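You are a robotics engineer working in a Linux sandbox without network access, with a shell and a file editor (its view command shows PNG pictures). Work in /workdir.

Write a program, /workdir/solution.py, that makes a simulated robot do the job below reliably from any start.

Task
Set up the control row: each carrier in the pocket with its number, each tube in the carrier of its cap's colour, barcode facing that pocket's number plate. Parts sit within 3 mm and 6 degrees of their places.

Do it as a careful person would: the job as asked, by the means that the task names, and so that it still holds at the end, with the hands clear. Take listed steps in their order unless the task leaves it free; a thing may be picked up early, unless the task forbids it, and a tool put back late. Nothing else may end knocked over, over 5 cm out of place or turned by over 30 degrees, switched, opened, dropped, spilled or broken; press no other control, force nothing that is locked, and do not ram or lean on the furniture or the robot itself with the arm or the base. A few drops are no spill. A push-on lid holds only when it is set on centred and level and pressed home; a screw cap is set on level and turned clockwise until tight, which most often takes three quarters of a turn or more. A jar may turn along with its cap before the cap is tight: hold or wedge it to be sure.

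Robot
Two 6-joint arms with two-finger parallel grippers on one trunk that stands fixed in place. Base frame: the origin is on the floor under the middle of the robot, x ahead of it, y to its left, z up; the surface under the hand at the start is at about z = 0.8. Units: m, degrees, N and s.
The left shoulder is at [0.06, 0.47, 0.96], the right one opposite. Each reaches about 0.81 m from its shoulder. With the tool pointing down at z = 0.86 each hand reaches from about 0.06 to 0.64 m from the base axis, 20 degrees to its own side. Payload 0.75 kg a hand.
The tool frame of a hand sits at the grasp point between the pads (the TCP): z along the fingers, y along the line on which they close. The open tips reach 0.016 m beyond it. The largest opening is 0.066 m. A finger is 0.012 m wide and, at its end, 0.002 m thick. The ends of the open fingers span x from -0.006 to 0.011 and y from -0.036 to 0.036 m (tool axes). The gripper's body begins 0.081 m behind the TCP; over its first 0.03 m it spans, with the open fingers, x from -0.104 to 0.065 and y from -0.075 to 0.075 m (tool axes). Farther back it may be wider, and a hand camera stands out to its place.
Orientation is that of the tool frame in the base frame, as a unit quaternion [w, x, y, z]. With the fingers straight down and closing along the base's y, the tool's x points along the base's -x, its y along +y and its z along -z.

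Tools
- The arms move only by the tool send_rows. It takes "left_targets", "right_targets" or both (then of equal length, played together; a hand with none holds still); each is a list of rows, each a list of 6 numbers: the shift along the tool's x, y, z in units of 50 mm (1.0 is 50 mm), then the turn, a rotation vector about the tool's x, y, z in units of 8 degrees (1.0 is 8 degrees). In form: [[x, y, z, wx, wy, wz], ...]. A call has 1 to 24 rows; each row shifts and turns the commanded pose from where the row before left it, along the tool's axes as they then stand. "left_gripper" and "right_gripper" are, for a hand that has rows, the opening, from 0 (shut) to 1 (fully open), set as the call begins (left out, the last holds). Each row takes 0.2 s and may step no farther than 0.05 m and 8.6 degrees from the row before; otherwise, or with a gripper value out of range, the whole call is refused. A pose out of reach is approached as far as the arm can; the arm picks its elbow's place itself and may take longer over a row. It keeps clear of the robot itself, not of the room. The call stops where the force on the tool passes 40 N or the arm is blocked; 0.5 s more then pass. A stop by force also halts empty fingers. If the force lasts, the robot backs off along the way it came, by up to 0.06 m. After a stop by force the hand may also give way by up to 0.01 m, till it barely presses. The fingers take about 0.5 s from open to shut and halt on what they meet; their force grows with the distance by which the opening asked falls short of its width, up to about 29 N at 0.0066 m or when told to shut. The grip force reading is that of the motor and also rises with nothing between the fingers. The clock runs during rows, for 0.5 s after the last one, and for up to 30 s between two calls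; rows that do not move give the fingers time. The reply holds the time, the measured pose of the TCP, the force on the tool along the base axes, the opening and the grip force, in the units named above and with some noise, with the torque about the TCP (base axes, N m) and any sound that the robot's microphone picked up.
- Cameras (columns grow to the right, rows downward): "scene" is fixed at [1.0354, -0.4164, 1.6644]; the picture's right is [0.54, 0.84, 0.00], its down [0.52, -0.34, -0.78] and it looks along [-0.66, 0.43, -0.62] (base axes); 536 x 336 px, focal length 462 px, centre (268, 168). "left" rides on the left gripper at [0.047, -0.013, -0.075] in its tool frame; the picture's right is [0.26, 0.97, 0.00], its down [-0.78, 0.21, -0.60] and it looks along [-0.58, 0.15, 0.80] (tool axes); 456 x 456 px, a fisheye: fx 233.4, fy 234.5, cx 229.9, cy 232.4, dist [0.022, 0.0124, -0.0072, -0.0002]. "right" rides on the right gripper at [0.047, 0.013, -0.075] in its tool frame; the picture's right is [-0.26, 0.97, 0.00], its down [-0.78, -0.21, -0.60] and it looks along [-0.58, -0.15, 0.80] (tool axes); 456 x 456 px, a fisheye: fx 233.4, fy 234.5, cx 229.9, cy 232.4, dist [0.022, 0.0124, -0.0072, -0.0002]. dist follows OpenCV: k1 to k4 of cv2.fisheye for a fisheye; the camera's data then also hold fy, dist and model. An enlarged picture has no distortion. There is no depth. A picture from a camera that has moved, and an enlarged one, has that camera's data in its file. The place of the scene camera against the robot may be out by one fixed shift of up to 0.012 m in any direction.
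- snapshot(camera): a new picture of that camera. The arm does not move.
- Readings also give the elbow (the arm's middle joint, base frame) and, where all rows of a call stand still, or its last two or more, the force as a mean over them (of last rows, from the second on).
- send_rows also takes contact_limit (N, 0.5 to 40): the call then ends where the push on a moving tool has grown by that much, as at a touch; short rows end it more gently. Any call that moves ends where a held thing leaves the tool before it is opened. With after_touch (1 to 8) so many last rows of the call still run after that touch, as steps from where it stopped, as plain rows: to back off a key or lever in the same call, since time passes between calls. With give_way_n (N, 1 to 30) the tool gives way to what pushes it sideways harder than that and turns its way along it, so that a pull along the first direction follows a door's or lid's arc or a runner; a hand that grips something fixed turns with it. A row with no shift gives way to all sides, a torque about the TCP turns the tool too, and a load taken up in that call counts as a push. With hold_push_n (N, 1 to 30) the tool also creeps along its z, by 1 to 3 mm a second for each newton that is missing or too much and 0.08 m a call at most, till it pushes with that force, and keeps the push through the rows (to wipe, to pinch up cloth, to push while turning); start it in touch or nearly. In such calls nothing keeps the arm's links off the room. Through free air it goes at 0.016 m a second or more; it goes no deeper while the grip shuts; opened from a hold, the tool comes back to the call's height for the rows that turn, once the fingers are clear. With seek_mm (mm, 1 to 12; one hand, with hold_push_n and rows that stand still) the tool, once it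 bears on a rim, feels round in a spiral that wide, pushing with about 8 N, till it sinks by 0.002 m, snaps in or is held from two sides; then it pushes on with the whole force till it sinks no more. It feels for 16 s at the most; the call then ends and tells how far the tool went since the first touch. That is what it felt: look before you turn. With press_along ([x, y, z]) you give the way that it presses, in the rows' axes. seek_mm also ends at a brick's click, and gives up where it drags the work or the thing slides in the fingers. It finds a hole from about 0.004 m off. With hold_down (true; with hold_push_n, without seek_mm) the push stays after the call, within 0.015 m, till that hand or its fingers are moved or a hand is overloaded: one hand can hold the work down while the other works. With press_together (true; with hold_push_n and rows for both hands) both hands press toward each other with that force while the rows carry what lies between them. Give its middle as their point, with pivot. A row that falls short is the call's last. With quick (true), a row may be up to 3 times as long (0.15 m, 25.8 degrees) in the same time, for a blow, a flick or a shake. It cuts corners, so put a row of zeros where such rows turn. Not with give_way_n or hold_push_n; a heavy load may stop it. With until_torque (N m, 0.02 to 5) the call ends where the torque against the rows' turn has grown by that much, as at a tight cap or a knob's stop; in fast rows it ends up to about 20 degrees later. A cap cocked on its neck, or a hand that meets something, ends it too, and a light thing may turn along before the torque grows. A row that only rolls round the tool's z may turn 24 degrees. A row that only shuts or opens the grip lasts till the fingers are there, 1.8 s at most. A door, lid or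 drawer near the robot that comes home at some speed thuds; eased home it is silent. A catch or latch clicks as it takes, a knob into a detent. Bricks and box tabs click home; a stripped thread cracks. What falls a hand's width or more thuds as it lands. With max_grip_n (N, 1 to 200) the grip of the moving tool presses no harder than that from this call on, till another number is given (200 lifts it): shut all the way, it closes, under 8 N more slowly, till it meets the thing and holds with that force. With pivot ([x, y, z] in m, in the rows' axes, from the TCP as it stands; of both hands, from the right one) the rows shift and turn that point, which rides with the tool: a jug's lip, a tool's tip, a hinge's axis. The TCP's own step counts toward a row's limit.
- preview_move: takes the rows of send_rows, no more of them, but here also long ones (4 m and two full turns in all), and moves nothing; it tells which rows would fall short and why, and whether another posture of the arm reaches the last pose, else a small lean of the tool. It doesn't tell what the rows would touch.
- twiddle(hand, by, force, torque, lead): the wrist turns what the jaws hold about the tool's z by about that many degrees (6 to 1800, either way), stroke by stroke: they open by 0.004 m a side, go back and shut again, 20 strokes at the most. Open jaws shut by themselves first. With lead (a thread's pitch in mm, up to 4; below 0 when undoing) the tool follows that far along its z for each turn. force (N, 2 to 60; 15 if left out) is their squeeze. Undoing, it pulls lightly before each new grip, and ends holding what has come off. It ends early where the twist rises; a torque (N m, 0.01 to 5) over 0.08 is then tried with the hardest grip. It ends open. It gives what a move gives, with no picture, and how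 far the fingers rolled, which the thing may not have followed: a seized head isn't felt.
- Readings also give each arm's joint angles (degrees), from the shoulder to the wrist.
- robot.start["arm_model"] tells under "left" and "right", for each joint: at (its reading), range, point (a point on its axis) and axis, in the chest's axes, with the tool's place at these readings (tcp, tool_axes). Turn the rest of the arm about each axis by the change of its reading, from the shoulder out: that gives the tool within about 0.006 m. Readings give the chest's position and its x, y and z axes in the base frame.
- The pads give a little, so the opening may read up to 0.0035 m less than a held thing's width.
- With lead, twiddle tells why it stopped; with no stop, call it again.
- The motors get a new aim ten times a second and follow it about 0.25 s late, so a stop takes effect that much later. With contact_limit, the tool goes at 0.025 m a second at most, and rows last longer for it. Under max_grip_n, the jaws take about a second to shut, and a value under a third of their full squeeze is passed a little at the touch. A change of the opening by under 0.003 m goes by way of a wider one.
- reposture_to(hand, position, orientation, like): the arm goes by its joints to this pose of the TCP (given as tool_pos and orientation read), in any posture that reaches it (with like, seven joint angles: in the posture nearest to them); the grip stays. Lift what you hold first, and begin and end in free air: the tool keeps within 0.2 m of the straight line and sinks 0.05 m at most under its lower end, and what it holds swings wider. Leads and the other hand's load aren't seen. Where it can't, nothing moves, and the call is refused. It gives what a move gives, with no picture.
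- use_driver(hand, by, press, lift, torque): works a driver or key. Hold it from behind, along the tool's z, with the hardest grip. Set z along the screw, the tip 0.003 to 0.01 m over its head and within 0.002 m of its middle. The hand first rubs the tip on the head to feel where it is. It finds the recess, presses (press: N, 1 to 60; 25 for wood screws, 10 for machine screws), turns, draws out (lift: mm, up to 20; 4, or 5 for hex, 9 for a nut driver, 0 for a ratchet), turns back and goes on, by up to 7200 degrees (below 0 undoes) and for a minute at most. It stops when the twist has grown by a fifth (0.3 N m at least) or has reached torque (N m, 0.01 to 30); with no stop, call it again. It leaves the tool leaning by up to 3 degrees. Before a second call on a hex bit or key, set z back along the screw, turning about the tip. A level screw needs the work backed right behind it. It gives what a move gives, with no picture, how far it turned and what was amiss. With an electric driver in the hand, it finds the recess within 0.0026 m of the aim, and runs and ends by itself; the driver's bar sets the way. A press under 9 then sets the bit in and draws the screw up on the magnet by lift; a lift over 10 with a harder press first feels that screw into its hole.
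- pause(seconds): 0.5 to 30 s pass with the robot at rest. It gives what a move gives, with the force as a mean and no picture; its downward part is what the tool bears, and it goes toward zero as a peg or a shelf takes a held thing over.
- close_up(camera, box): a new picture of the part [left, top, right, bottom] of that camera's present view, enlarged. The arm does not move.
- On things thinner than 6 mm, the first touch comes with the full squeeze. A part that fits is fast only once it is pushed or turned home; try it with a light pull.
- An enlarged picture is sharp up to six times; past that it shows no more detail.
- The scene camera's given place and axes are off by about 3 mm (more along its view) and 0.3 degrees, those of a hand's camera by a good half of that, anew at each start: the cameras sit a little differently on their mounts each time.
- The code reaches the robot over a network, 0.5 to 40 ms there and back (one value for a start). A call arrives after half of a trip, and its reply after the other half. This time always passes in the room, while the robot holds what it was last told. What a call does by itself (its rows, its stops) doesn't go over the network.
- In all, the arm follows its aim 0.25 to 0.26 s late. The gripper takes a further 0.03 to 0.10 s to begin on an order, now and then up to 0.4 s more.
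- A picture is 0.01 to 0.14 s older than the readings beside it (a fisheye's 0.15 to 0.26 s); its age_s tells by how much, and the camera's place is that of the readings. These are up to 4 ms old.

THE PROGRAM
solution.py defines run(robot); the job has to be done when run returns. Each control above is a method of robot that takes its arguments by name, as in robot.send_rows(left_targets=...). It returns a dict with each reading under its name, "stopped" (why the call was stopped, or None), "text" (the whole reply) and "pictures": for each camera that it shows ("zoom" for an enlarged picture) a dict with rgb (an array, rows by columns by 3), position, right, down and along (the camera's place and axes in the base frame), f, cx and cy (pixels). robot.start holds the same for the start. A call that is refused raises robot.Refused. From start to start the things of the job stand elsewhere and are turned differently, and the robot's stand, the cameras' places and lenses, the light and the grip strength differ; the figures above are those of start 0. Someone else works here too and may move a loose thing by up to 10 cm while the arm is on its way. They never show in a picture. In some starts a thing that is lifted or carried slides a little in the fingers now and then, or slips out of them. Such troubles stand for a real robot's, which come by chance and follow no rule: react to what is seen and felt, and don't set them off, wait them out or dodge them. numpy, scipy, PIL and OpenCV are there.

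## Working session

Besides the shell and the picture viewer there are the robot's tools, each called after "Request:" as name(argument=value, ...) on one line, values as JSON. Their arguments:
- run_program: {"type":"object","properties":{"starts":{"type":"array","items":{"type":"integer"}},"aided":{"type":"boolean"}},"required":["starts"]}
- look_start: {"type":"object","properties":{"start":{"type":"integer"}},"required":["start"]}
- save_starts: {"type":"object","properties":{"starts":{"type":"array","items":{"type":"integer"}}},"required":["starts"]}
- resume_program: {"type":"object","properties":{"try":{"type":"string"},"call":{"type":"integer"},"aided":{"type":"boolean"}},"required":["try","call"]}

Start 0 reads:
time_s: 0.0
left_tool_pos: [0.3109, 0.1686, 1.0488]
left_orientation: [-0.003, 0.002, 1.0, 0.006]
left_force: [0.6, 1.0, 0.4]
left_wrist_torque: [-0.01, 0.01, 0.03]
left_grip_width: 0.0658
left_grip_force: 0.1
left_joint angles: [50.3, 6.9, 0.0, 83.6, -0.1, 90.4, 50.1]
left_elbow: [0.1206, 0.3973, 1.2532]
right_tool_pos: [0.344, -0.075, 1.0101]
right_orientation: [-0.005, -0.002, 1.0, -0.007]
right_force: [0.0, -0.2, -0.5]
right_wrist_torque: [0.0, -0.02, 0.0]
right_grip_width: 0.0658
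right_grip_force: 0.0
right_joint angles: [54.3, 27.2, 0.0, 60.7, 0.1, 93.0, 54.0]
right_elbow: [0.1702, -0.3142, 1.1995]
chest position: [-0.0001, -0.0001, 0.9601]
chest axes: [[1.0, -0.0002, 0.0], [0.0002, 1.0, 0.0], [0.0, 0.0, 1.0]]
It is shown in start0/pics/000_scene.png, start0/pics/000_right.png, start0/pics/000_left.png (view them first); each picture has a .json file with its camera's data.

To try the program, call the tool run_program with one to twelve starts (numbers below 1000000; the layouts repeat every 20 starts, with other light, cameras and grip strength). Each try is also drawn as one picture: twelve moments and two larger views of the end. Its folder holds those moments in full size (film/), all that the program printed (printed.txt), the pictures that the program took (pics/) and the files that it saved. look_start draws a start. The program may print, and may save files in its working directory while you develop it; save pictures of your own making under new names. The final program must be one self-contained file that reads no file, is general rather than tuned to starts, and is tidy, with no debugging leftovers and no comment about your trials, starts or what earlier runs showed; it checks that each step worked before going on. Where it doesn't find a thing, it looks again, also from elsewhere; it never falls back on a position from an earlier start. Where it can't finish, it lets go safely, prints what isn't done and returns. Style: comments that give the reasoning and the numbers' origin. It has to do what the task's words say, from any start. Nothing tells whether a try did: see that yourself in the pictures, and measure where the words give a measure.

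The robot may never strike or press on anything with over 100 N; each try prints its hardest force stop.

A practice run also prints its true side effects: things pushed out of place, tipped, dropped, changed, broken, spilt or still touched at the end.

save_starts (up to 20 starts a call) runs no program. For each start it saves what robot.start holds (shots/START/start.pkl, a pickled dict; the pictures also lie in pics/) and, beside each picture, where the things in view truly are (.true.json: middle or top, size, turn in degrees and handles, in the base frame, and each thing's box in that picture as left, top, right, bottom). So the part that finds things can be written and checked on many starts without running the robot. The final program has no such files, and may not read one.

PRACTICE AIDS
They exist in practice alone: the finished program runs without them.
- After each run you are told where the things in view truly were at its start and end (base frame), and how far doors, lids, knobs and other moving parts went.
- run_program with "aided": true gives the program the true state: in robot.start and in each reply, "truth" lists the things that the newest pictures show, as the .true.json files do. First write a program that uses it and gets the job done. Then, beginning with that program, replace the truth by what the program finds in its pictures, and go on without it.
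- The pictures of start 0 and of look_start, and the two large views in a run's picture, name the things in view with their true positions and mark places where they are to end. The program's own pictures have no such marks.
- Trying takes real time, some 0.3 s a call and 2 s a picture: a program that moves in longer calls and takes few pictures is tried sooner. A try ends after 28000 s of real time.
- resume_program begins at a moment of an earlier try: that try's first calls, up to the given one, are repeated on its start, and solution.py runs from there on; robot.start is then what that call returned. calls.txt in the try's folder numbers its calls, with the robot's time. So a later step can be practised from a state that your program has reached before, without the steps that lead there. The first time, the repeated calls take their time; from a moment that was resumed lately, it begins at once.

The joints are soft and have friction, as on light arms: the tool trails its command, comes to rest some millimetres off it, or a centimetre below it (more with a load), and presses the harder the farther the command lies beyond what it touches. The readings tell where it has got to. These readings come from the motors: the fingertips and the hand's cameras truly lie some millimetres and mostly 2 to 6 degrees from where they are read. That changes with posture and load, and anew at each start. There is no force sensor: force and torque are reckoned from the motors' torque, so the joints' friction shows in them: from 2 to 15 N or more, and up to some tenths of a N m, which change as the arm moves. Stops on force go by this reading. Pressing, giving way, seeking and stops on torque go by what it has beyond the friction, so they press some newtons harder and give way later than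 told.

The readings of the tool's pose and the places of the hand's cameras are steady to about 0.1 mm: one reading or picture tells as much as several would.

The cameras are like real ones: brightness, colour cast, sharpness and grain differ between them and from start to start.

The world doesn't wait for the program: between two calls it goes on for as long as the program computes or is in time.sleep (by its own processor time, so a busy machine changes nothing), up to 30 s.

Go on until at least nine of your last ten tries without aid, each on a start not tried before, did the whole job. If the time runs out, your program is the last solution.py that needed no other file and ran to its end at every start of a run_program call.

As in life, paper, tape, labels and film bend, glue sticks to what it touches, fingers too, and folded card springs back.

```bash
cd /workdir; ls -laR . | head -50; nproc; free -g; python3 -c "import cv2,numpy,scipy;print(cv2.__version__,numpy.__version__,scipy.__version__)"; cat start0/pics/*.json
```

```text
.:
total 16
drwxr-xr-x  4 agent agent 4096 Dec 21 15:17 .
drwxr-xr-x 22 root  root  4096 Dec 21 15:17 ..
drwxr-xr-x  2 agent agent 4096 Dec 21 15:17 pics
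drwxr-xr-x  3 agent agent 4096 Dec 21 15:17 start0

./pics:
total 8
drwxr-xr-x 2 agent agent 4096 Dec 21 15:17 .
drwxr-xr-x 4 agent agent 4096 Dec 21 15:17 ..

./start0:
total 12
drwxr-xr-x 3 agent agent 4096 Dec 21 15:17 .
drwxr-xr-x 4 agent agent 4096 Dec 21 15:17 ..
drwxr-xr-x 2 agent agent 4096 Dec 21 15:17 pics

./start0/pics:
total 824
drwxr-xr-x 2 agent agent   4096 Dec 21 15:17 .
drwxr-xr-x 3 agent agent   4096 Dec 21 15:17 ..
-rw-r--r-- 1 agent agent    274 Jan  1  1970 000_left.json
-rw-r--r-- 1 agent agent 275617 Jan  1  1970 000_left.png
-rw-r--r-- 1 agent agent    274 Jan  1  1970 000_right.json
-rw-r--r-- 1 agent agent 282174 Jan  1  1970 000_right.png
-rw-r--r-- 1 agent agent    197 Jan  1  1970 000_scene.json
-rw-r--r-- 1 agent agent 258776 Jan  1  1970 000_scene.png
2
               total        used        free      shared  buff/cache   available
Mem:               3           0           3           0           0           3
Swap:              0           0           0
4.12.0 2.3.5 1.16.1
{"position": [0.2637, 0.1549, 1.1253], "right": [-0.2531, 0.9674, 0.0129], "down": [0.7801, 0.1962, 0.5939], "along": [0.5721, 0.1604, -0.8044], "f": 233.4, "cx": 229.9, "cy": 232.4, "fy": 234.5, "dist": [0.022, 0.0124, -0.0072, -0.0002], "model": "fisheye", "age_s": 0.206}{"position": [0.298, -0.0616, 1.086], "right": [0.253, 0.9673, -0.0153], "down": [0.7818, -0.1952, 0.5921], "along": [0.5699, -0.1617, -0.8056], "f": 233.4, "cx": 229.9, "cy": 232.4, "fy": 234.5, "dist": [0.022, 0.0124, -0.0072, -0.0002], "model": "fisheye", "age_s": 0.204}{"position": [1.0354, -0.4164, 1.6644], "right": [0.5434, 0.8395, 0.0], "down": [0.5221, -0.338, -0.7831], "along": [-0.6574, 0.4255, -0.6219], "f": 461.6, "cx": 268.0, "cy": 168.0, "age_s": 0.024}
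```

View /workdir/start0/pics/000_scene.png

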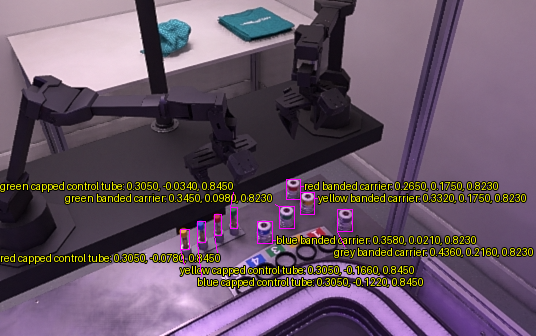

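View /workdir/start0/pics/000_right.png

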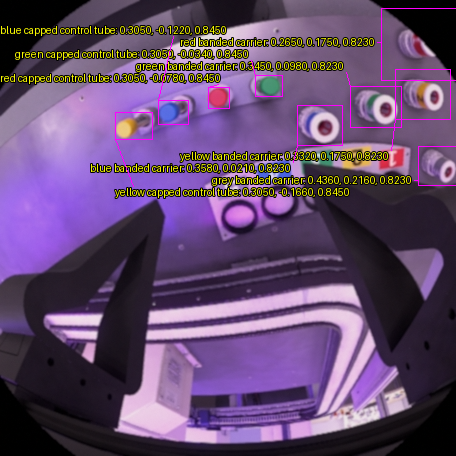

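View /workdir/start0/pics/000_left.png

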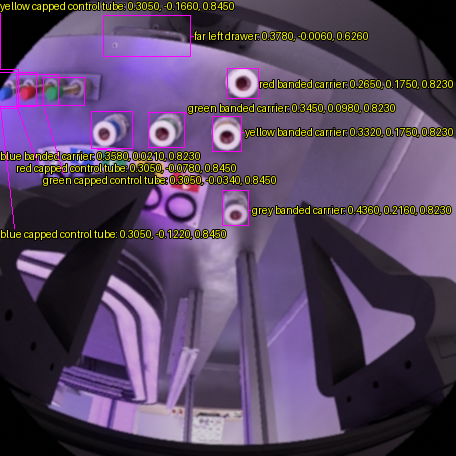

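Request:
save_starts(starts=[0,1,2,3,4,5,6,7,8,9,10,11,12,13,14,15,16,17,18,19])

```text
shots/0: start.pkl, pics/000_scene.true.json, pics/000_right.true.json, pics/000_left.true.json
shots/1: start.pkl, pics/000_scene.true.json, pics/000_right.true.json, pics/000_left.true.json
shots/2: start.pkl, pics/000_scene.true.json, pics/000_right.true.json, pics/000_left.true.json
shots/3: start.pkl, pics/000_scene.true.json, pics/000_right.true.json, pics/000_left.true.json
shots/4: start.pkl, pics/000_scene.true.json, pics/000_right.true.json, pics/000_left.true.json
shots/5: start.pkl, pics/000_scene.true.json, pics/000_right.true.json, pics/000_left.true.json
shots/6: start.pkl, pics/000_scene.true.json, pics/000_right.true.json, pics/000_left.true.json
shots/7: start.pkl, pics/000_scene.true.json, pics/000_right.true.json, pics/000_left.true.json
shots/8: start.pkl, pics/000_scene.true.json, pics/000_right.true.json, pics/000_left.true.json
shots/9: start.pkl, pics/000_scene.true.json, pics/000_right.true.json, pics/000_left.true.json
shots/10: start.pkl, pics/000_scene.true.json, pics/000_right.true.json, pics/000_left.true.json
shots/11: start.pkl, pics/000_scene.true.json, pics/000_right.true.json, pics/000_left.true.json
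shots/12: start.pkl, pics/000_scene.true.json, pics/000_right.true.json, pics/000_left.true.json
shots/13: start.pkl, pics/000_scene.true.json, pics/000_right.true.json, pics/000_left.true.json
shots/14: start.pkl, pics/000_scene.true.json, pics/000_right.true.json, pics/000_left.true.json
shots/15: start.pkl, pics/000_scene.true.json, pics/000_right.true.json, pics/000_left.true.json
shots/16: start.pkl, pics/000_scene.true.json, pics/000_right.true.json, pics/000_left.true.json
shots/17: start.pkl, pics/000_scene.true.json, pics/000_right.true.json, pics/000_left.true.json
shots/18: start.pkl, pics/000_scene.true.json, pics/000_right.true.json, pics/000_left.true.json
shots/19: start.pkl, pics/000_scene.true.json, pics/000_right.true.json, pics/000_left.true.json
```

```bash
cd /workdir; ls -R shots | head -30; ls pics | head; cat shots/0/pics/*scene*.true.json
```

```text
shots:
0
1
10
11
12
13
14
15
16
17
18
19
2
3
4
5
6
7
8
9

shots/0:
pics
start.pkl

shots/0/pics:
000_left.json
000_left.png
000_left.true.json
{"time_s": 0.0, "things": [{"name": "red banded carrier", "centre": [0.265, 0.175, 0.823], "size": [0.038, 0.038, 0.046], "yaw": -127.0, "tilt": 0, "foot_top_z": [0.8, 0.846], "box": [286, 179, 300, 199]}, {"name": "yellow banded carrier", "centre": [0.332, 0.175, 0.823], "size": [0.038, 0.038, 0.046], "yaw": 11.0, "tilt": 0, "foot_top_z": [0.8, 0.846], "box": [300, 192, 314, 214]}, {"name": "green banded carrier", "centre": [0.345, 0.098, 0.823], "size": [0.038, 0.038, 0.046], "yaw": -117.0, "tilt": 0, "foot_top_z": [0.8, 0.846], "box": [279, 206, 294, 228]}, {"name": "blue banded carrier", "centre": [0.358, 0.021, 0.823], "size": [0.038, 0.038, 0.046], "yaw": 151.0, "tilt": 0, "foot_top_z": [0.8, 0.846], "box": [257, 221, 272, 243]}, {"name": "grey banded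 carrier", "centre": [0.436, 0.216, 0.823], "size": [0.038, 0.038, 0.046], "yaw": 11.0, "tilt": 0, "foot_top_z": [0.8, 0.846], "box": [337, 209, 352, 231]}, {"name": "red capped control tube", "centre": [0.305, -0.078, 0.845], "size": [0.017, 0.017, 0.08], "yaw": -40.0, "tilt": 0, "foot_top_z": [0.805, 0.885], "box": [214, 214, 221, 235]}, {"name": "yellow capped control tube", "centre": [0.305, -0.166, 0.845], "size": [0.017, 0.017, 0.08], "yaw": -125.0, "tilt": 0, "foot_top_z": [0.805, 0.885], "box": [180, 229, 189, 249]}, {"name": "green capped control tube", "centre": [0.305, -0.034, 0.845], "size": [0.017, 0.017, 0.08], "yaw": -80.0, "tilt": 0, "foot_top_z": [0.805, 0.885], "box": [230, 207, 237, 228]}, {"name": "blue capped control tube", "centre": [0.305, -0.122, 0.845], "size": [0.017, 0.017, 0.08], "yaw": -155.0, "tilt": 0, "foot_top_z": [0.805, 0.886], "box": [197, 221, 205, 242]}, {"name": "far left drawer", "centre": [0.378, -0.006, 0.626], "handles": [[0.203, -0.006, 0.66]], "moves": "slides", "axis": [-1.0, 0.0, 0.0], "now": 0.0, "shut_open": [0.0, 0.36]}]}
```

```bash
cd /workdir; cat > /tmp/a.py <<'E'
import pickle,json,numpy as np,cv2
s=pickle.load(open('shots/0/start.pkl','rb'))
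for k,v in s.items():
    if k=='pictures':
        for c,p in v.items(): print(c,{a:(b if a!='rgb' else b.shape) for a,b in p.items()})
    else: print(k,repr(v))
for i in range(20):
    T={}
    for c in ['scene','left','right']:
        for t in json.load(open(f'shots/{i}/pics/000_{c}.true.json'))['things']: T[t['name']]=t
    s=pickle.load(open(f'shots/{i}/start.pkl','rb'))
    print(i,s['left_tool_pos'],s['right_tool_pos'],s['pictures']['scene']['position'], s['chest position'])
    for n,t in T.items(): print('   ',n,t['centre'],t.get('size'),t.get('yaw'))
E
python3 /tmp/a.py
```

```text
stopped None
text 'time_s: 0.0\nleft_tool_pos: [0.3109, 0.1686, 1.0488]\nleft_orientation: [-0.003, 0.002, 1.0, 0.006]\nleft_force: [0.6, 1.0, 0.4]\nleft_wrist_torque: [-0.01, 0.01, 0.03]\nleft_grip_width: 0.0658\nleft_grip_force: 0.1\nleft_joint angles: [50.3, 6.9, 0.0, 83.6, -0.1, 90.4, 50.1]\nleft_elbow: [0.1206, 0.3973, 1.2532]\nright_tool_pos: [0.344, -0.075, 1.0101]\nright_orientation: [-0.005, -0.002, 1.0, -0.007]\nright_force: [0.0, -0.2, -0.5]\nright_wrist_torque: [0.0, -0.02, 0.0]\nright_grip_width: 0.0658\nright_grip_force: 0.0\nright_joint angles: [54.3, 27.2, 0.0, 60.7, 0.1, 93.0, 54.0]\nright_elbow: [0.1702, -0.3142, 1.1995]\nchest position: [-0.0001, -0.0001, 0.9601]\nchest axes: [[1.0, -0.0002, 0.0], [0.0002, 1.0, 0.0], [0.0, 0.0, 1.0]]'
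time_s 0.0
left_tool_pos [0.3109, 0.1686, 1.0488]
left_orientation [-0.003, 0.002, 1.0, 0.006]
left_force [0.6, 1.0, 0.4]
left_wrist_torque [-0.01, 0.01, 0.03]
left_grip_width 0.0658
left_grip_force 0.1
left_joint angles [50.3, 6.9, 0.0, 83.6, -0.1, 90.4, 50.1]
left_elbow [0.1206, 0.3973, 1.2532]
right_tool_pos [0.344, -0.075, 1.0101]
right_orientation [-0.005, -0.002, 1.0, -0.007]
right_force [0.0, -0.2, -0.5]
right_wrist_torque [0.0, -0.02, 0.0]
right_grip_width 0.0658
right_grip_force 0.0
right_joint angles [54.3, 27.2, 0.0, 60.7, 0.1, 93.0, 54.0]
right_elbow [0.1702, -0.3142, 1.1995]
chest position [-0.0001, -0.0001, 0.9601]
chest axes [[1.0, -0.0002, 0.0], [0.0002, 1.0, 0.0], [0.0, 0.0, 1.0]]
scene {'position': array([ 1.0354, -0.4164,  1.6644]), 'right': array([0.5434, 0.8395, 0.    ]), 'down': array([ 0.5221, -0.338 , -0.7831]), 'along': array([-0.6574,  0.4255, -0.6219]), 'f': 461.6, 'cx': 268.0, 'cy': 168.0, 'age_s': 0.024, 'rgb': (336, 536, 3)}
right {'position': array([ 0.298 , -0.0616,  1.086 ]), 'right': array([ 0.253 ,  0.9673, -0.0153]), 'down': array([ 0.7818, -0.1952,  0.5921]), 'along': array([ 0.5699, -0.1617, -0.8056]), 'f': 233.4, 'cx': 229.9, 'cy': 232.4, 'fy': 234.5, 'dist': array([ 0.022 ,  0.0124, -0.0072, -0.0002]), 'model': 'fisheye', 'age_s': 0.204, 'rgb': (456, 456, 3)}
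left {'position': array([0.2637, 0.1549, 1.1253]), 'right': array([-0.2531,  0.9674,  0.0129]), 'down': array([0.7801, 0.1962, 0.5939]), 'along': array([ 0.5721,  0.1604, -0.8044]), 'f': 233.4, 'cx': 229.9, 'cy': 232.4, 'fy': 234.5, 'dist': array([ 0.022 ,  0.0124, -0.0072, -0.0002]), 'model': 'fisheye', 'age_s': 0.206, 'rgb': (456, 456, 3)}
arm_model {'left': {'at': [50.26, 6.86, 0.01, 83.58, -0.05, 90.39, 50.07], 'range': [[-175.0, 175.0], [-104.0, 70.0], [0.0, 0.0], [2.0, 178.0], [-175.0, 175.0], [-105.0, 126.0], [-175.0, 175.0]], 'point': [[0.06, 0.47, -0.048], [0.06, 0.47, 0.0], [0.06, 0.47, 0.0], [0.1207, 0.397, 0.2907], [0.2486, 0.2432, 0.2892], [0.3125, 0.1663, 0.2885], [0.3116, 0.1675, 0.1837]], 'axis': [[0.0, 0.0, -1.0], [0.7689, 0.6393, 0.0], [0.0, 0.0, 0.0], [0.7689, 0.6393, 0.0], [-0.6393, 0.7689, 0.0076], [0.7689, 0.6393, 0.0009], [0.0085, -0.0116, 0.9999]], 'slides': [False, False, False, False, False, False, False], 'tcp': [0.3109, 0.1686, 0.0888], 'tool_axes': [[-1.0, 0.0024, 0.0077], [0.0025, 0.9999, 0.0116], [-0.0077, 0.0116, -0.9999]]}, 'right': {'at': [54.28, 27.25, 0.0, 60.75, 0.05, 93.0, 54.03], 'range': [[-175.0, 175.0], [-104.0, 70.0], [0.0, 0.0], [2.0, 178.0], [-175.0, 175.0], [-105.0, 126.0], [-175.0, 175.0]], 'point': [[0.06, -0.47, -0.0481], [0.06, -0.47, 0.0], [0.06, -0.47, 0.0], [0.1711, -0.3155, 0.2394], [0.2878, -0.1532, 0.2464], [0.3461, -0.0721, 0.2499], [0.345, -0.0735, 0.1452]], 'axis': [[0.0, 0.0, 1.0], [-0.8119, 0.5838, 0.0], [0.0, 0.0, 0.0], [-0.8119, 0.5838, 0.0], [0.5835, 0.8114, 0.035], [-0.8119, 0.5838, 0.0009], [-0.0109, -0.0136, -0.9998]], 'slides': [False, False, False, False, False, False, False], 'tcp': [0.344, -0.0748, 0.0502], 'tool_axes': [[-0.9999, -0.0035, 0.0102], [-0.0036, 0.9999, -0.0135], [-0.0101, -0.0136, -0.9999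]]}}
0 [0.3109, 0.1686, 1.0488] [0.344, -0.075, 1.0101] [ 1.0354 -0.4164  1.6644] [-0.0001, -0.0001, 0.9601]
    red banded carrier [0.265, 0.175, 0.823] [0.038, 0.038, 0.046] -127.0
    yellow banded carrier [0.332, 0.175, 0.823] [0.038, 0.038, 0.046] 11.0
    green banded carrier [0.345, 0.098, 0.823] [0.038, 0.038, 0.046] -117.0
    blue banded carrier [0.358, 0.021, 0.823] [0.038, 0.038, 0.046] 151.0
    grey banded carrier [0.436, 0.216, 0.823] [0.038, 0.038, 0.046] 11.0
    red capped control tube [0.305, -0.078, 0.845] [0.017, 0.017, 0.08] -40.0
    yellow capped control tube [0.305, -0.166, 0.845] [0.017, 0.017, 0.08] -125.0
    green capped control tube [0.305, -0.034, 0.845] [0.017, 0.017, 0.08] -80.0
    blue capped control tube [0.305, -0.122, 0.845] [0.017, 0.017, 0.08] -155.0
    far left drawer [0.378, -0.006, 0.626] None None
1 [0.3357, 0.1079, 1.0358] [0.3586, -0.2136, 1.0359] [ 0.604  -0.5157  1.4022] [-0.0002, -0.0002, 0.9599]
    red banded carrier [0.356, 0.022, 0.823] [0.038, 0.038, 0.046] 85.0
    yellow banded carrier [0.343, 0.256, 0.823] [0.038, 0.038, 0.046] 84.0
    green banded carrier [0.361, -0.092, 0.823] [0.038, 0.038, 0.046] 119.0
    blue banded carrier [0.48, 0.24, 0.823] [0.038, 0.038, 0.046] -71.0
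    grey banded carrier [0.357, 0.192, 0.823] [0.038, 0.038, 0.046] -33.0
    red capped control tube [0.305, -0.078, 0.845] [0.017, 0.017, 0.08] -40.0
    yellow capped control tube [0.305, -0.166, 0.845] [0.017, 0.017, 0.08] -125.0
    green capped control tube [0.305, -0.034, 0.845] [0.017, 0.017, 0.08] -80.0
    blue capped control tube [0.305, -0.122, 0.845] [0.017, 0.017, 0.08] -155.0
    flat-top tube carrier [0.559, -0.546, 0.913] [0.038, 0.038, 0.046] -65.0
    far left drawer [0.378, -0.006, 0.626] None None
    funnel-mouth tube carrier [0.61, -0.539, 0.913] [0.038, 0.038, 0.046] -80.0
2 [0.336, 0.2491, 1.0894] [0.2808, -0.0647, 1.0487] [0.8103 0.1381 1.5875] [-0.0, 0.0001, 0.96]
    red banded carrier [0.321, 0.108, 0.823] [0.038, 0.038, 0.046] 48.0
    yellow banded carrier [0.382, 0.274, 0.823] [0.038, 0.038, 0.046] 130.0
    green banded carrier [0.38, 0.195, 0.823] [0.038, 0.038, 0.046] 97.0
    blue banded carrier [0.512, 0.322, 0.823] [0.038, 0.038, 0.046] -157.0
    grey banded carrier [0.49, 0.259, 0.823] [0.038, 0.038, 0.046] -99.0
    red capped control tube [0.355, -0.028, 0.845] [0.017, 0.017, 0.08] -40.0
    yellow capped control tube [0.355, -0.116, 0.845] [0.017, 0.017, 0.08] -125.0
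    green capped control tube [0.355, 0.016, 0.845] [0.017, 0.017, 0.08] -80.0
    blue capped control tube [0.355, -0.072, 0.845] [0.017, 0.017, 0.08] -155.0
3 [0.3198, 0.1493, 1.066] [0.3185, -0.1512, 1.0115] [ 0.4907 -0.554   1.4179] [0.0, 0.0001, 0.9599]
    red banded carrier [0.339, 0.081, 0.823] [0.038, 0.038, 0.046] -82.0
    yellow banded carrier [0.458, 0.236, 0.823] [0.038, 0.038, 0.046] 101.0
    green banded carrier [0.38, 0.236, 0.823] [0.038, 0.038, 0.046] 71.0
    blue banded carrier [0.359, 0.009, 0.823] [0.038, 0.038, 0.046] 42.0
    grey banded carrier [0.39, -0.144, 0.823] [0.038, 0.038, 0.046] -9.0
    red capped control tube [0.305, -0.078, 0.845] [0.017, 0.017, 0.08] -40.0
    yellow capped control tube [0.305, -0.166, 0.845] [0.017, 0.017, 0.08] -125.0
    green capped control tube [0.305, -0.034, 0.845] [0.017, 0.017, 0.08] -80.0
    blue capped control tube [0.305, -0.122, 0.845] [0.017, 0.017, 0.08] -155.0
    far left drawer [0.378, -0.006, 0.626] None None
4 [0.3274, 0.1319, 1.0112] [0.4257, -0.2477, 1.0113] [ 0.8528 -0.4345  1.3476] [-0.0001, 0.0, 0.9601]
    red banded carrier [0.445, 0.212, 0.823] [0.038, 0.038, 0.046] -88.0
    yellow banded carrier [0.541, 0.203, 0.823] [0.038, 0.038, 0.046] 39.0
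    green banded carrier [0.402, 0.151, 0.823] [0.038, 0.038, 0.046] -1.0
    blue banded carrier [0.403, 0.041, 0.823] [0.038, 0.038, 0.046] -140.0
    grey banded carrier [0.414, -0.069, 0.823] [0.038, 0.038, 0.046] 49.0
    red capped control tube [0.355, -0.128, 0.845] [0.017, 0.017, 0.08] -40.0
    yellow capped control tube [0.355, -0.216, 0.845] [0.017, 0.017, 0.08] -125.0
    green capped control tube [0.355, -0.084, 0.845] [0.017, 0.017, 0.08] -80.0
    blue capped control tube [0.355, -0.172, 0.845] [0.017, 0.017, 0.08] -155.0
    flat-top tube carrier [0.609, -0.596, 0.913] [0.038, 0.038, 0.046] -65.0
    sample tube [0.66, -0.589, 0.946] [0.013, 0.013, 0.075] -30.0
    far left drawer [0.428, -0.056, 0.626] None None
    funnel-mouth tube carrier [0.66, -0.589, 0.913] [0.038, 0.038, 0.046] -80.0
5 [0.2765, 0.0841, 1.0493] [0.3486, -0.2292, 1.0391] [-0.0193 -0.4035  1.5315] [-0.0, -0.0, 0.96]
    red banded carrier [0.347, 0.131, 0.823] [0.038, 0.038, 0.046] 63.0
    yellow banded carrier [0.364, 0.264, 0.823] [0.038, 0.038, 0.046] -145.0
    green banded carrier [0.368, -0.15, 0.823] [0.038, 0.038, 0.046] -36.0
    blue banded carrier [0.28, 0.103, 0.823] [0.038, 0.038, 0.046] -112.0
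    grey banded carrier [0.349, 0.057, 0.823] [0.038, 0.038, 0.046] -126.0
    red capped control tube [0.305, -0.078, 0.845] [0.017, 0.017, 0.08] -40.0
    yellow capped control tube [0.305, -0.166, 0.845] [0.017, 0.017, 0.08] -125.0
    green capped control tube [0.305, -0.034, 0.845] [0.017, 0.017, 0.08] -80.0
    blue capped control tube [0.305, -0.122, 0.845] [0.017, 0.017, 0.08] -155.0
    flat-top tube carrier [0.559, -0.546, 0.913] [0.038, 0.038, 0.046] -65.0
    far left drawer [0.378, -0.006, 0.626] None None
6 [0.2758, 0.0838, 1.0585] [0.3079, -0.1728, 1.0633] [ 0.5682 -0.4062  1.5712] [-0.0, -0.0001, 0.9598]
    red banded carrier [0.364, 0.016, 0.823] [0.038, 0.038, 0.046] -2.0
    yellow banded carrier [0.284, 0.029, 0.823] [0.038, 0.038, 0.046] 166.0
    green banded carrier [0.36, -0.049, 0.823] [0.038, 0.038, 0.046] 31.0
    blue banded carrier [0.301, 0.141, 0.823] [0.038, 0.038, 0.046] -35.0
    grey banded carrier [0.388, 0.187, 0.823] [0.038, 0.038, 0.046] 147.0
    red capped control tube [0.305, -0.128, 0.845] [0.017, 0.017, 0.08] -40.0
    yellow capped control tube [0.305, -0.216, 0.845] [0.017, 0.017, 0.08] -125.0
    green capped control tube [0.305, -0.084, 0.845] [0.017, 0.017, 0.08] -80.0
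    blue capped control tube [0.305, -0.172, 0.845] [0.017, 0.017, 0.08] -155.0
7 [0.2871, 0.028, 1.0724] [0.3516, -0.2249, 1.0326] [0.3507 0.6941 1.8811] [-0.0001, -0.0001, 0.96]
    red banded carrier [0.419, -0.213, 0.823] [0.038, 0.038, 0.046] 8.0
    yellow banded carrier [0.494, 0.229, 0.823] [0.038, 0.038, 0.046] -19.0
    green banded carrier [0.405, -0.025, 0.823] [0.038, 0.038, 0.046] -100.0
    blue banded carrier [0.416, 0.11, 0.823] [0.038, 0.038, 0.046] 86.0
    grey banded carrier [0.341, 0.137, 0.823] [0.038, 0.038, 0.046] 149.0
    red capped control tube [0.355, -0.128, 0.845] [0.017, 0.017, 0.08] -40.0
    yellow capped control tube [0.355, -0.216, 0.845] [0.017, 0.017, 0.08] -125.0
    green capped control tube [0.355, -0.084, 0.845] [0.017, 0.017, 0.08] -80.0
    blue capped control tube [0.355, -0.172, 0.845] [0.017, 0.017, 0.08] -155.0
    far left drawer [0.428, -0.056, 0.626] None None
8 [0.2696, 0.1036, 1.0723] [0.3133, -0.1632, 1.0574] [ 0.5786 -0.4352  1.5695] [0.0, -0.0001, 0.96]
    red banded carrier [0.377, 0.039, 0.823] [0.038, 0.038, 0.046] -66.0
    yellow banded carrier [0.33, 0.184, 0.823] [0.038, 0.038, 0.046] 82.0
    green banded carrier [0.365, 0.124, 0.823] [0.038, 0.038, 0.046] 173.0
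    blue banded carrier [0.308, -0.046, 0.823] [0.038, 0.038, 0.046] -83.0
    grey banded carrier [0.428, 0.182, 0.823] [0.038, 0.038, 0.046] -41.0
    red capped control tube [0.355, -0.128, 0.845] [0.017, 0.017, 0.08] -40.0
    yellow capped control tube [0.355, -0.216, 0.845] [0.017, 0.017, 0.08] -125.0
    green capped control tube [0.355, -0.084, 0.845] [0.017, 0.017, 0.08] -80.0
    blue capped control tube [0.355, -0.172, 0.845] [0.017, 0.017, 0.08] -155.0
9 [0.3738, 0.1867, 1.0109] [0.3301, -0.1241, 1.0112] [ 0.4837 -0.4047  1.6062] [-0.0001, -0.0, 0.9602]
    red banded carrier [0.475, 0.12, 0.823] [0.038, 0.038, 0.046] 24.0
    yellow banded carrier [0.545, 0.213, 0.823] [0.038, 0.038, 0.046] -16.0
    green banded carrier [0.454, 0.022, 0.823] [0.038, 0.038, 0.046] -119.0
    blue banded carrier [0.431, 0.185, 0.823] [0.038, 0.038, 0.046] 105.0
    grey banded carrier [0.383, 0.109, 0.823] [0.038, 0.038, 0.046] 145.0
    red capped control tube [0.405, -0.078, 0.845] [0.017, 0.017, 0.08] -40.0
    yellow capped control tube [0.405, -0.166, 0.845] [0.017, 0.017, 0.08] -125.0
    green capped control tube [0.405, -0.034, 0.845] [0.017, 0.017, 0.08] -80.0
    blue capped control tube [0.405, -0.122, 0.845] [0.017, 0.017, 0.08] -155.0
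    far left drawer [0.478, -0.006, 0.626] None None
10 [0.3479, 0.0535, 1.0096] [0.4047, -0.416, 1.0907] [ 0.8632 -0.7071  1.7897] [-0.0001, 0.0001, 0.96]
    red banded carrier [0.443, -0.276, 0.823] [0.038, 0.038, 0.046] -90.0
    yellow banded carrier [0.38, 0.145, 0.823] [0.038, 0.038, 0.046] 24.0
    green banded carrier [0.39, -0.04, 0.823] [0.038, 0.038, 0.046] -102.0
    blue banded carrier [0.482, 0.141, 0.823] [0.038, 0.038, 0.046] 11.0
    grey banded carrier [0.352, 0.051, 0.823] [0.038, 0.038, 0.046] -30.0
    red capped control tube [0.355, -0.178, 0.845] [0.017, 0.017, 0.08] -40.0
    yellow capped control tube [0.355, -0.266, 0.845] [0.017, 0.017, 0.08] -125.0
    green capped control tube [0.355, -0.134, 0.845] [0.017, 0.017, 0.08] -80.0
    blue capped control tube [0.355, -0.222, 0.845] [0.017, 0.017, 0.08] -155.0
    far left drawer [0.428, -0.106, 0.626] None None
11 [0.3045, 0.179, 1.0752] [0.2812, -0.0622, 1.0522] [ 0.7086 -0.2677  1.5395] [0.0001, 0.0, 0.9601]
    red banded carrier [0.298, 0.153, 0.823] [0.038, 0.038, 0.046] -177.0
    yellow banded carrier [0.371, 0.14, 0.823] [0.038, 0.038, 0.046] -15.0
    green banded carrier [0.306, 0.075, 0.823] [0.038, 0.038, 0.046] -75.0
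    blue banded carrier [0.353, -0.032, 0.823] [0.038, 0.038, 0.046] 112.0
    grey banded carrier [0.463, 0.245, 0.823] [0.038, 0.038, 0.046] -32.0
    red capped control tube [0.305, -0.078, 0.845] [0.017, 0.017, 0.08] -40.0
    yellow capped control tube [0.305, -0.166, 0.845] [0.017, 0.017, 0.08] -125.0
    green capped control tube [0.305, -0.034, 0.845] [0.017, 0.017, 0.08] -80.0
    blue capped control tube [0.305, -0.122, 0.845] [0.017, 0.017, 0.08] -155.0
    far left drawer [0.378, -0.006, 0.626] None None
12 [0.3257, 0.1364, 1.0111] [0.3124, -0.1651, 1.0407] [0.7332 0.0707 1.5888] [0.0001, -0.0, 0.9601]
    red banded carrier [0.326, 0.05, 0.823] [0.038, 0.038, 0.046] -116.0
    yellow banded carrier [0.269, 0.192, 0.823] [0.038, 0.038, 0.046] 87.0
    green banded carrier [0.418, -0.183, 0.823] [0.038, 0.038, 0.046] 175.0
    blue banded carrier [0.382, 0.132, 0.823] [0.038, 0.038, 0.046] 138.0
    grey banded carrier [0.364, 0.228, 0.823] [0.038, 0.038, 0.046] -67.0
    red capped control tube [0.305, -0.078, 0.845] [0.017, 0.017, 0.08] -40.0
    yellow capped control tube [0.305, -0.166, 0.845] [0.017, 0.017, 0.08] -125.0
    green capped control tube [0.305, -0.034, 0.845] [0.017, 0.017, 0.08] -80.0
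    blue capped control tube [0.305, -0.122, 0.845] [0.017, 0.017, 0.08] -155.0
    far left drawer [0.378, -0.006, 0.626] None None
13 [0.3086, 0.173, 1.107] [0.3382, -0.0991, 1.0102] [0.3796 0.5866 1.5352] [-0.0001, -0.0, 0.9601]
    red banded carrier [0.427, 0.223, 0.823] [0.038, 0.038, 0.046] -9.0
    yellow banded carrier [0.292, 0.037, 0.823] [0.038, 0.038, 0.046] -139.0
    green banded carrier [0.369, 0.089, 0.823] [0.038, 0.038, 0.046] 78.0
    blue banded carrier [0.31, 0.257, 0.823] [0.038, 0.038, 0.046] 44.0
    grey banded carrier [0.315, 0.174, 0.823] [0.038, 0.038, 0.046] -104.0
    red capped control tube [0.305, -0.078, 0.845] [0.017, 0.017, 0.08] -40.0
    yellow capped control tube [0.305, -0.166, 0.845] [0.017, 0.017, 0.08] -125.0
    green capped control tube [0.305, -0.034, 0.845] [0.017, 0.017, 0.08] -80.0
    blue capped control tube [0.305, -0.122, 0.845] [0.017, 0.017, 0.08] -155.0
    far left drawer [0.378, -0.006, 0.626] None None
14 [0.266, 0.1137, 1.0854] [0.3194, -0.1502, 1.042] [ 0.4076 -0.5513  1.4665] [-0.0001, -0.0001, 0.9601]
    red banded carrier [0.351, 0.188, 0.823] [0.038, 0.038, 0.046] 138.0
    yellow banded carrier [0.46, 0.209, 0.823] [0.038, 0.038, 0.046] 134.0
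    green banded carrier [0.454, -0.153, 0.823] [0.038, 0.038, 0.046] -52.0
    blue banded carrier [0.346, 0.035, 0.823] [0.038, 0.038, 0.046] 78.0
    grey banded carrier [0.553, 0.223, 0.823] [0.038, 0.038, 0.046] 89.0
    red capped control tube [0.355, -0.078, 0.845] [0.017, 0.017, 0.08] -40.0
    yellow capped control tube [0.355, -0.166, 0.845] [0.017, 0.017, 0.08] -125.0
    green capped control tube [0.355, -0.034, 0.845] [0.017, 0.017, 0.08] -80.0
    blue capped control tube [0.355, -0.122, 0.845] [0.017, 0.017, 0.08] -155.0
15 [0.3377, 0.1003, 1.0106] [0.375, -0.1818, 1.0111] [-0.0728 -0.4081  1.494 ] [-0.0, 0.0, 0.9602]
    red banded carrier [0.373, -0.167, 0.823] [0.038, 0.038, 0.046] -27.0
    yellow banded carrier [0.301, 0.245, 0.823] [0.038, 0.038, 0.046] 127.0
    green banded carrier [0.418, 0.225, 0.823] [0.038, 0.038, 0.046] 8.0
    blue banded carrier [0.282, 0.163, 0.823] [0.038, 0.038, 0.046] 81.0
    grey banded carrier [0.356, 0.124, 0.823] [0.038, 0.038, 0.046] 68.0
    red capped control tube [0.305, -0.078, 0.845] [0.017, 0.017, 0.08] -40.0
    yellow capped control tube [0.305, -0.166, 0.845] [0.017, 0.017, 0.08] -125.0
    green capped control tube [0.305, -0.034, 0.845] [0.017, 0.017, 0.08] -80.0
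    blue capped control tube [0.305, -0.122, 0.845] [0.017, 0.017, 0.08] -155.0
    far left drawer [0.378, -0.006, 0.626] None None
    flat-top tube carrier [0.559, -0.546, 0.913] [0.038, 0.038, 0.046] -65.0
    sample tube [0.61, -0.539, 0.946] [0.013, 0.013, 0.075] -30.0
    funnel-mouth tube carrier [0.61, -0.539, 0.913] [0.038, 0.038, 0.046] -80.0
16 [0.3214, 0.1473, 1.0651] [0.3763, -0.1796, 1.0113] [0.2796 0.6953 1.3966] [0.0, 0.0001, 0.9601]
    red banded carrier [0.461, -0.002, 0.823] [0.038, 0.038, 0.046] -84.0
    yellow banded carrier [0.581, 0.228, 0.823] [0.038, 0.038, 0.046] -94.0
    green banded carrier [0.452, 0.256, 0.823] [0.038, 0.038, 0.046] 73.0
    blue banded carrier [0.348, 0.153, 0.823] [0.038, 0.038, 0.046] -7.0
    grey banded carrier [0.421, 0.162, 0.823] [0.038, 0.038, 0.046] 66.0
    red capped control tube [0.405, -0.078, 0.845] [0.017, 0.017, 0.08] -40.0
    yellow capped control tube [0.405, -0.166, 0.845] [0.017, 0.017, 0.08] -125.0
    green capped control tube [0.405, -0.034, 0.845] [0.017, 0.017, 0.08] -80.0
    blue capped control tube [0.405, -0.122, 0.845] [0.017, 0.017, 0.08] -155.0
    far left drawer [0.478, -0.006, 0.626] None None
17 [0.3389, 0.0978, 1.01] [0.4075, -0.2289, 1.0116] [0.7274 0.1373 1.5956] [0.0002, -0.0001, 0.9601]
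    red banded carrier [0.344, 0.071, 0.823] [0.038, 0.038, 0.046] 110.0
    yellow banded carrier [0.353, 0.143, 0.823] [0.038, 0.038, 0.046] -178.0
    green banded carrier [0.245, -0.034, 0.823] [0.038, 0.038, 0.046] -29.0
    blue banded carrier [0.345, -0.033, 0.823] [0.038, 0.038, 0.046] 130.0
    grey banded carrier [0.465, 0.197, 0.823] [0.038, 0.038, 0.046] -154.0
    red capped control tube [0.305, -0.128, 0.845] [0.017, 0.017, 0.08] -40.0
    yellow capped control tube [0.305, -0.216, 0.845] [0.017, 0.017, 0.08] -125.0
    green capped control tube [0.305, -0.084, 0.845] [0.017, 0.017, 0.08] -80.0
    blue capped control tube [0.305, -0.172, 0.845] [0.017, 0.017, 0.08] -155.0
    flat-top tube carrier [0.559, -0.596, 0.913] [0.038, 0.038, 0.046] -65.0
    sample tube [0.61, -0.589, 0.946] [0.013, 0.013, 0.075] -30.0
    far left drawer [0.378, -0.056, 0.626] None None
    funnel-mouth tube carrier [0.61, -0.589, 0.913] [0.038, 0.038, 0.046] -80.0
18 [0.2782, 0.0772, 1.0545] [0.3737, -0.1856, 1.0113] [-0.1079 -0.3635  1.4996] [-0.0, -0.0, 0.9599]
    red banded carrier [0.42, 0.141, 0.823] [0.038, 0.038, 0.046] -179.0
    yellow banded carrier [0.353, -0.01, 0.823] [0.038, 0.038, 0.046] -34.0
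    green banded carrier [0.444, -0.229, 0.823] [0.038, 0.038, 0.046] 67.0
    blue banded carrier [0.356, 0.086, 0.823] [0.038, 0.038, 0.046] -4.0
    grey banded carrier [0.534, 0.175, 0.823] [0.038, 0.038, 0.046] 90.0
    red capped control tube [0.355, -0.128, 0.845] [0.017, 0.017, 0.08] -40.0
    yellow capped control tube [0.355, -0.216, 0.845] [0.017, 0.017, 0.08] -125.0
    green capped control tube [0.355, -0.084, 0.845] [0.017, 0.017, 0.08] -80.0
    blue capped control tube [0.355, -0.172, 0.845] [0.017, 0.017, 0.08] -155.0
    far left drawer [0.428, -0.056, 0.626] None None
    pack of surface wipes [0.42, -0.05, 0.609] [0.215, 0.112, 0.053] -93.0
19 [0.35, 0.0428, 1.0317] [0.3011, -0.1854, 1.1106] [ 0.6118 -0.6512  1.4097] [0.0001, 0.0, 0.9601]
    red banded carrier [0.456, -0.165, 0.823] [0.038, 0.038, 0.046] 170.0
    yellow banded carrier [0.397, 0.131, 0.823] [0.038, 0.038, 0.046] 136.0
    green banded carrier [0.518, 0.111, 0.823] [0.038, 0.038, 0.046] 5.0
    blue banded carrier [0.385, -0.062, 0.823] [0.038, 0.038, 0.046] -98.0
    grey banded carrier [0.426, 0.059, 0.823] [0.038, 0.038, 0.046] 112.0
    red capped control tube [0.405, -0.178, 0.845] [0.017, 0.017, 0.08] -40.0
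    yellow capped control tube [0.405, -0.266, 0.845] [0.017, 0.017, 0.08] -125.0
    green capped control tube [0.405, -0.134, 0.845] [0.017, 0.017, 0.08] -80.0
    blue capped control tube [0.405, -0.222, 0.845] [0.017, 0.017, 0.08] -155.0
```

Request:
look_start(start=1)

```text
time_s: 0.0
left_tool_pos: [0.3357, 0.1079, 1.0358]
left_orientation: [-0.005, 0.002, 1.0, 0.006]
left_force: [-0.1, -0.2, -0.1]
left_wrist_torque: [0.0, 0.02, -0.02]
left_grip_width: 0.0661
left_grip_force: 0.0
left_joint angles: [52.7, 20.1, 0.0, 67.2, 0.1, 93.7, 52.4]
left_elbow: [0.1571, 0.3438, 1.2214]
right_tool_pos: [0.3586, -0.2136, 1.0359]
right_orientation: [-0.006, -0.002, 1.0, -0.005]
right_force: [-0.6, 0.5, 0.3]
right_wrist_torque: [-0.03, -0.03, -0.02]
right_grip_width: 0.066
right_grip_force: 0.1
right_joint angles: [40.6, 7.3, 0.0, 85.5, 0.0, 88.2, 40.4]
right_elbow: [0.133, -0.4099, 1.2481]
chest position: [-0.0002, -0.0002, 0.9599]
chest axes: [[1.0, 0.0, 0.0], [0.0, 1.0, 0.0], [0.0, 0.0, 1.0]]
pictures: runs/002_start1/pics/000_scene.png, runs/002_start1/pics/000_right.png, runs/002_start1/pics/000_left.png
```

```bash
cd /workdir; mkdir -p v; cat > /tmp/a.py <<'E'
import cv2,numpy as np
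for g in range(2):
    ims=[cv2.imread(f'shots/{i}/pics/000_scene.png') for i in range(g*10,g*10+10)]
    print([i.shape for i in ims])
    ims=[cv2.resize(i,(536,336)) for i in ims]+[np.zeros((336,536,3),np.uint8)]*2
    cv2.imwrite(f'v/sc{g}.png',np.vstack([np.hstack(ims[r*3:r*3+3]) for r in range(4)]))
ims=[cv2.resize(cv2.imread(f'shots/0/pics/000_{c}.png'),None,fx=2,fy=2,interpolation=cv2.INTER_CUBIC) for c in ['left','right']]
cv2.imwrite('v/h0.png',np.hstack(ims))
E
python3 /tmp/a.py
```

```text
[(336, 536, 3), (336, 536, 3), (336, 536, 3), (336, 536, 3), (336, 536, 3), (336, 536, 3), (336, 536, 3), (336, 536, 3), (336, 536, 3), (336, 536, 3)]
[(336, 536, 3), (336, 536, 3), (336, 536, 3), (336, 536, 3), (336, 536, 3), (336, 536, 3), (336, 536, 3), (336, 536, 3), (336, 536, 3), (336, 536, 3)]
```

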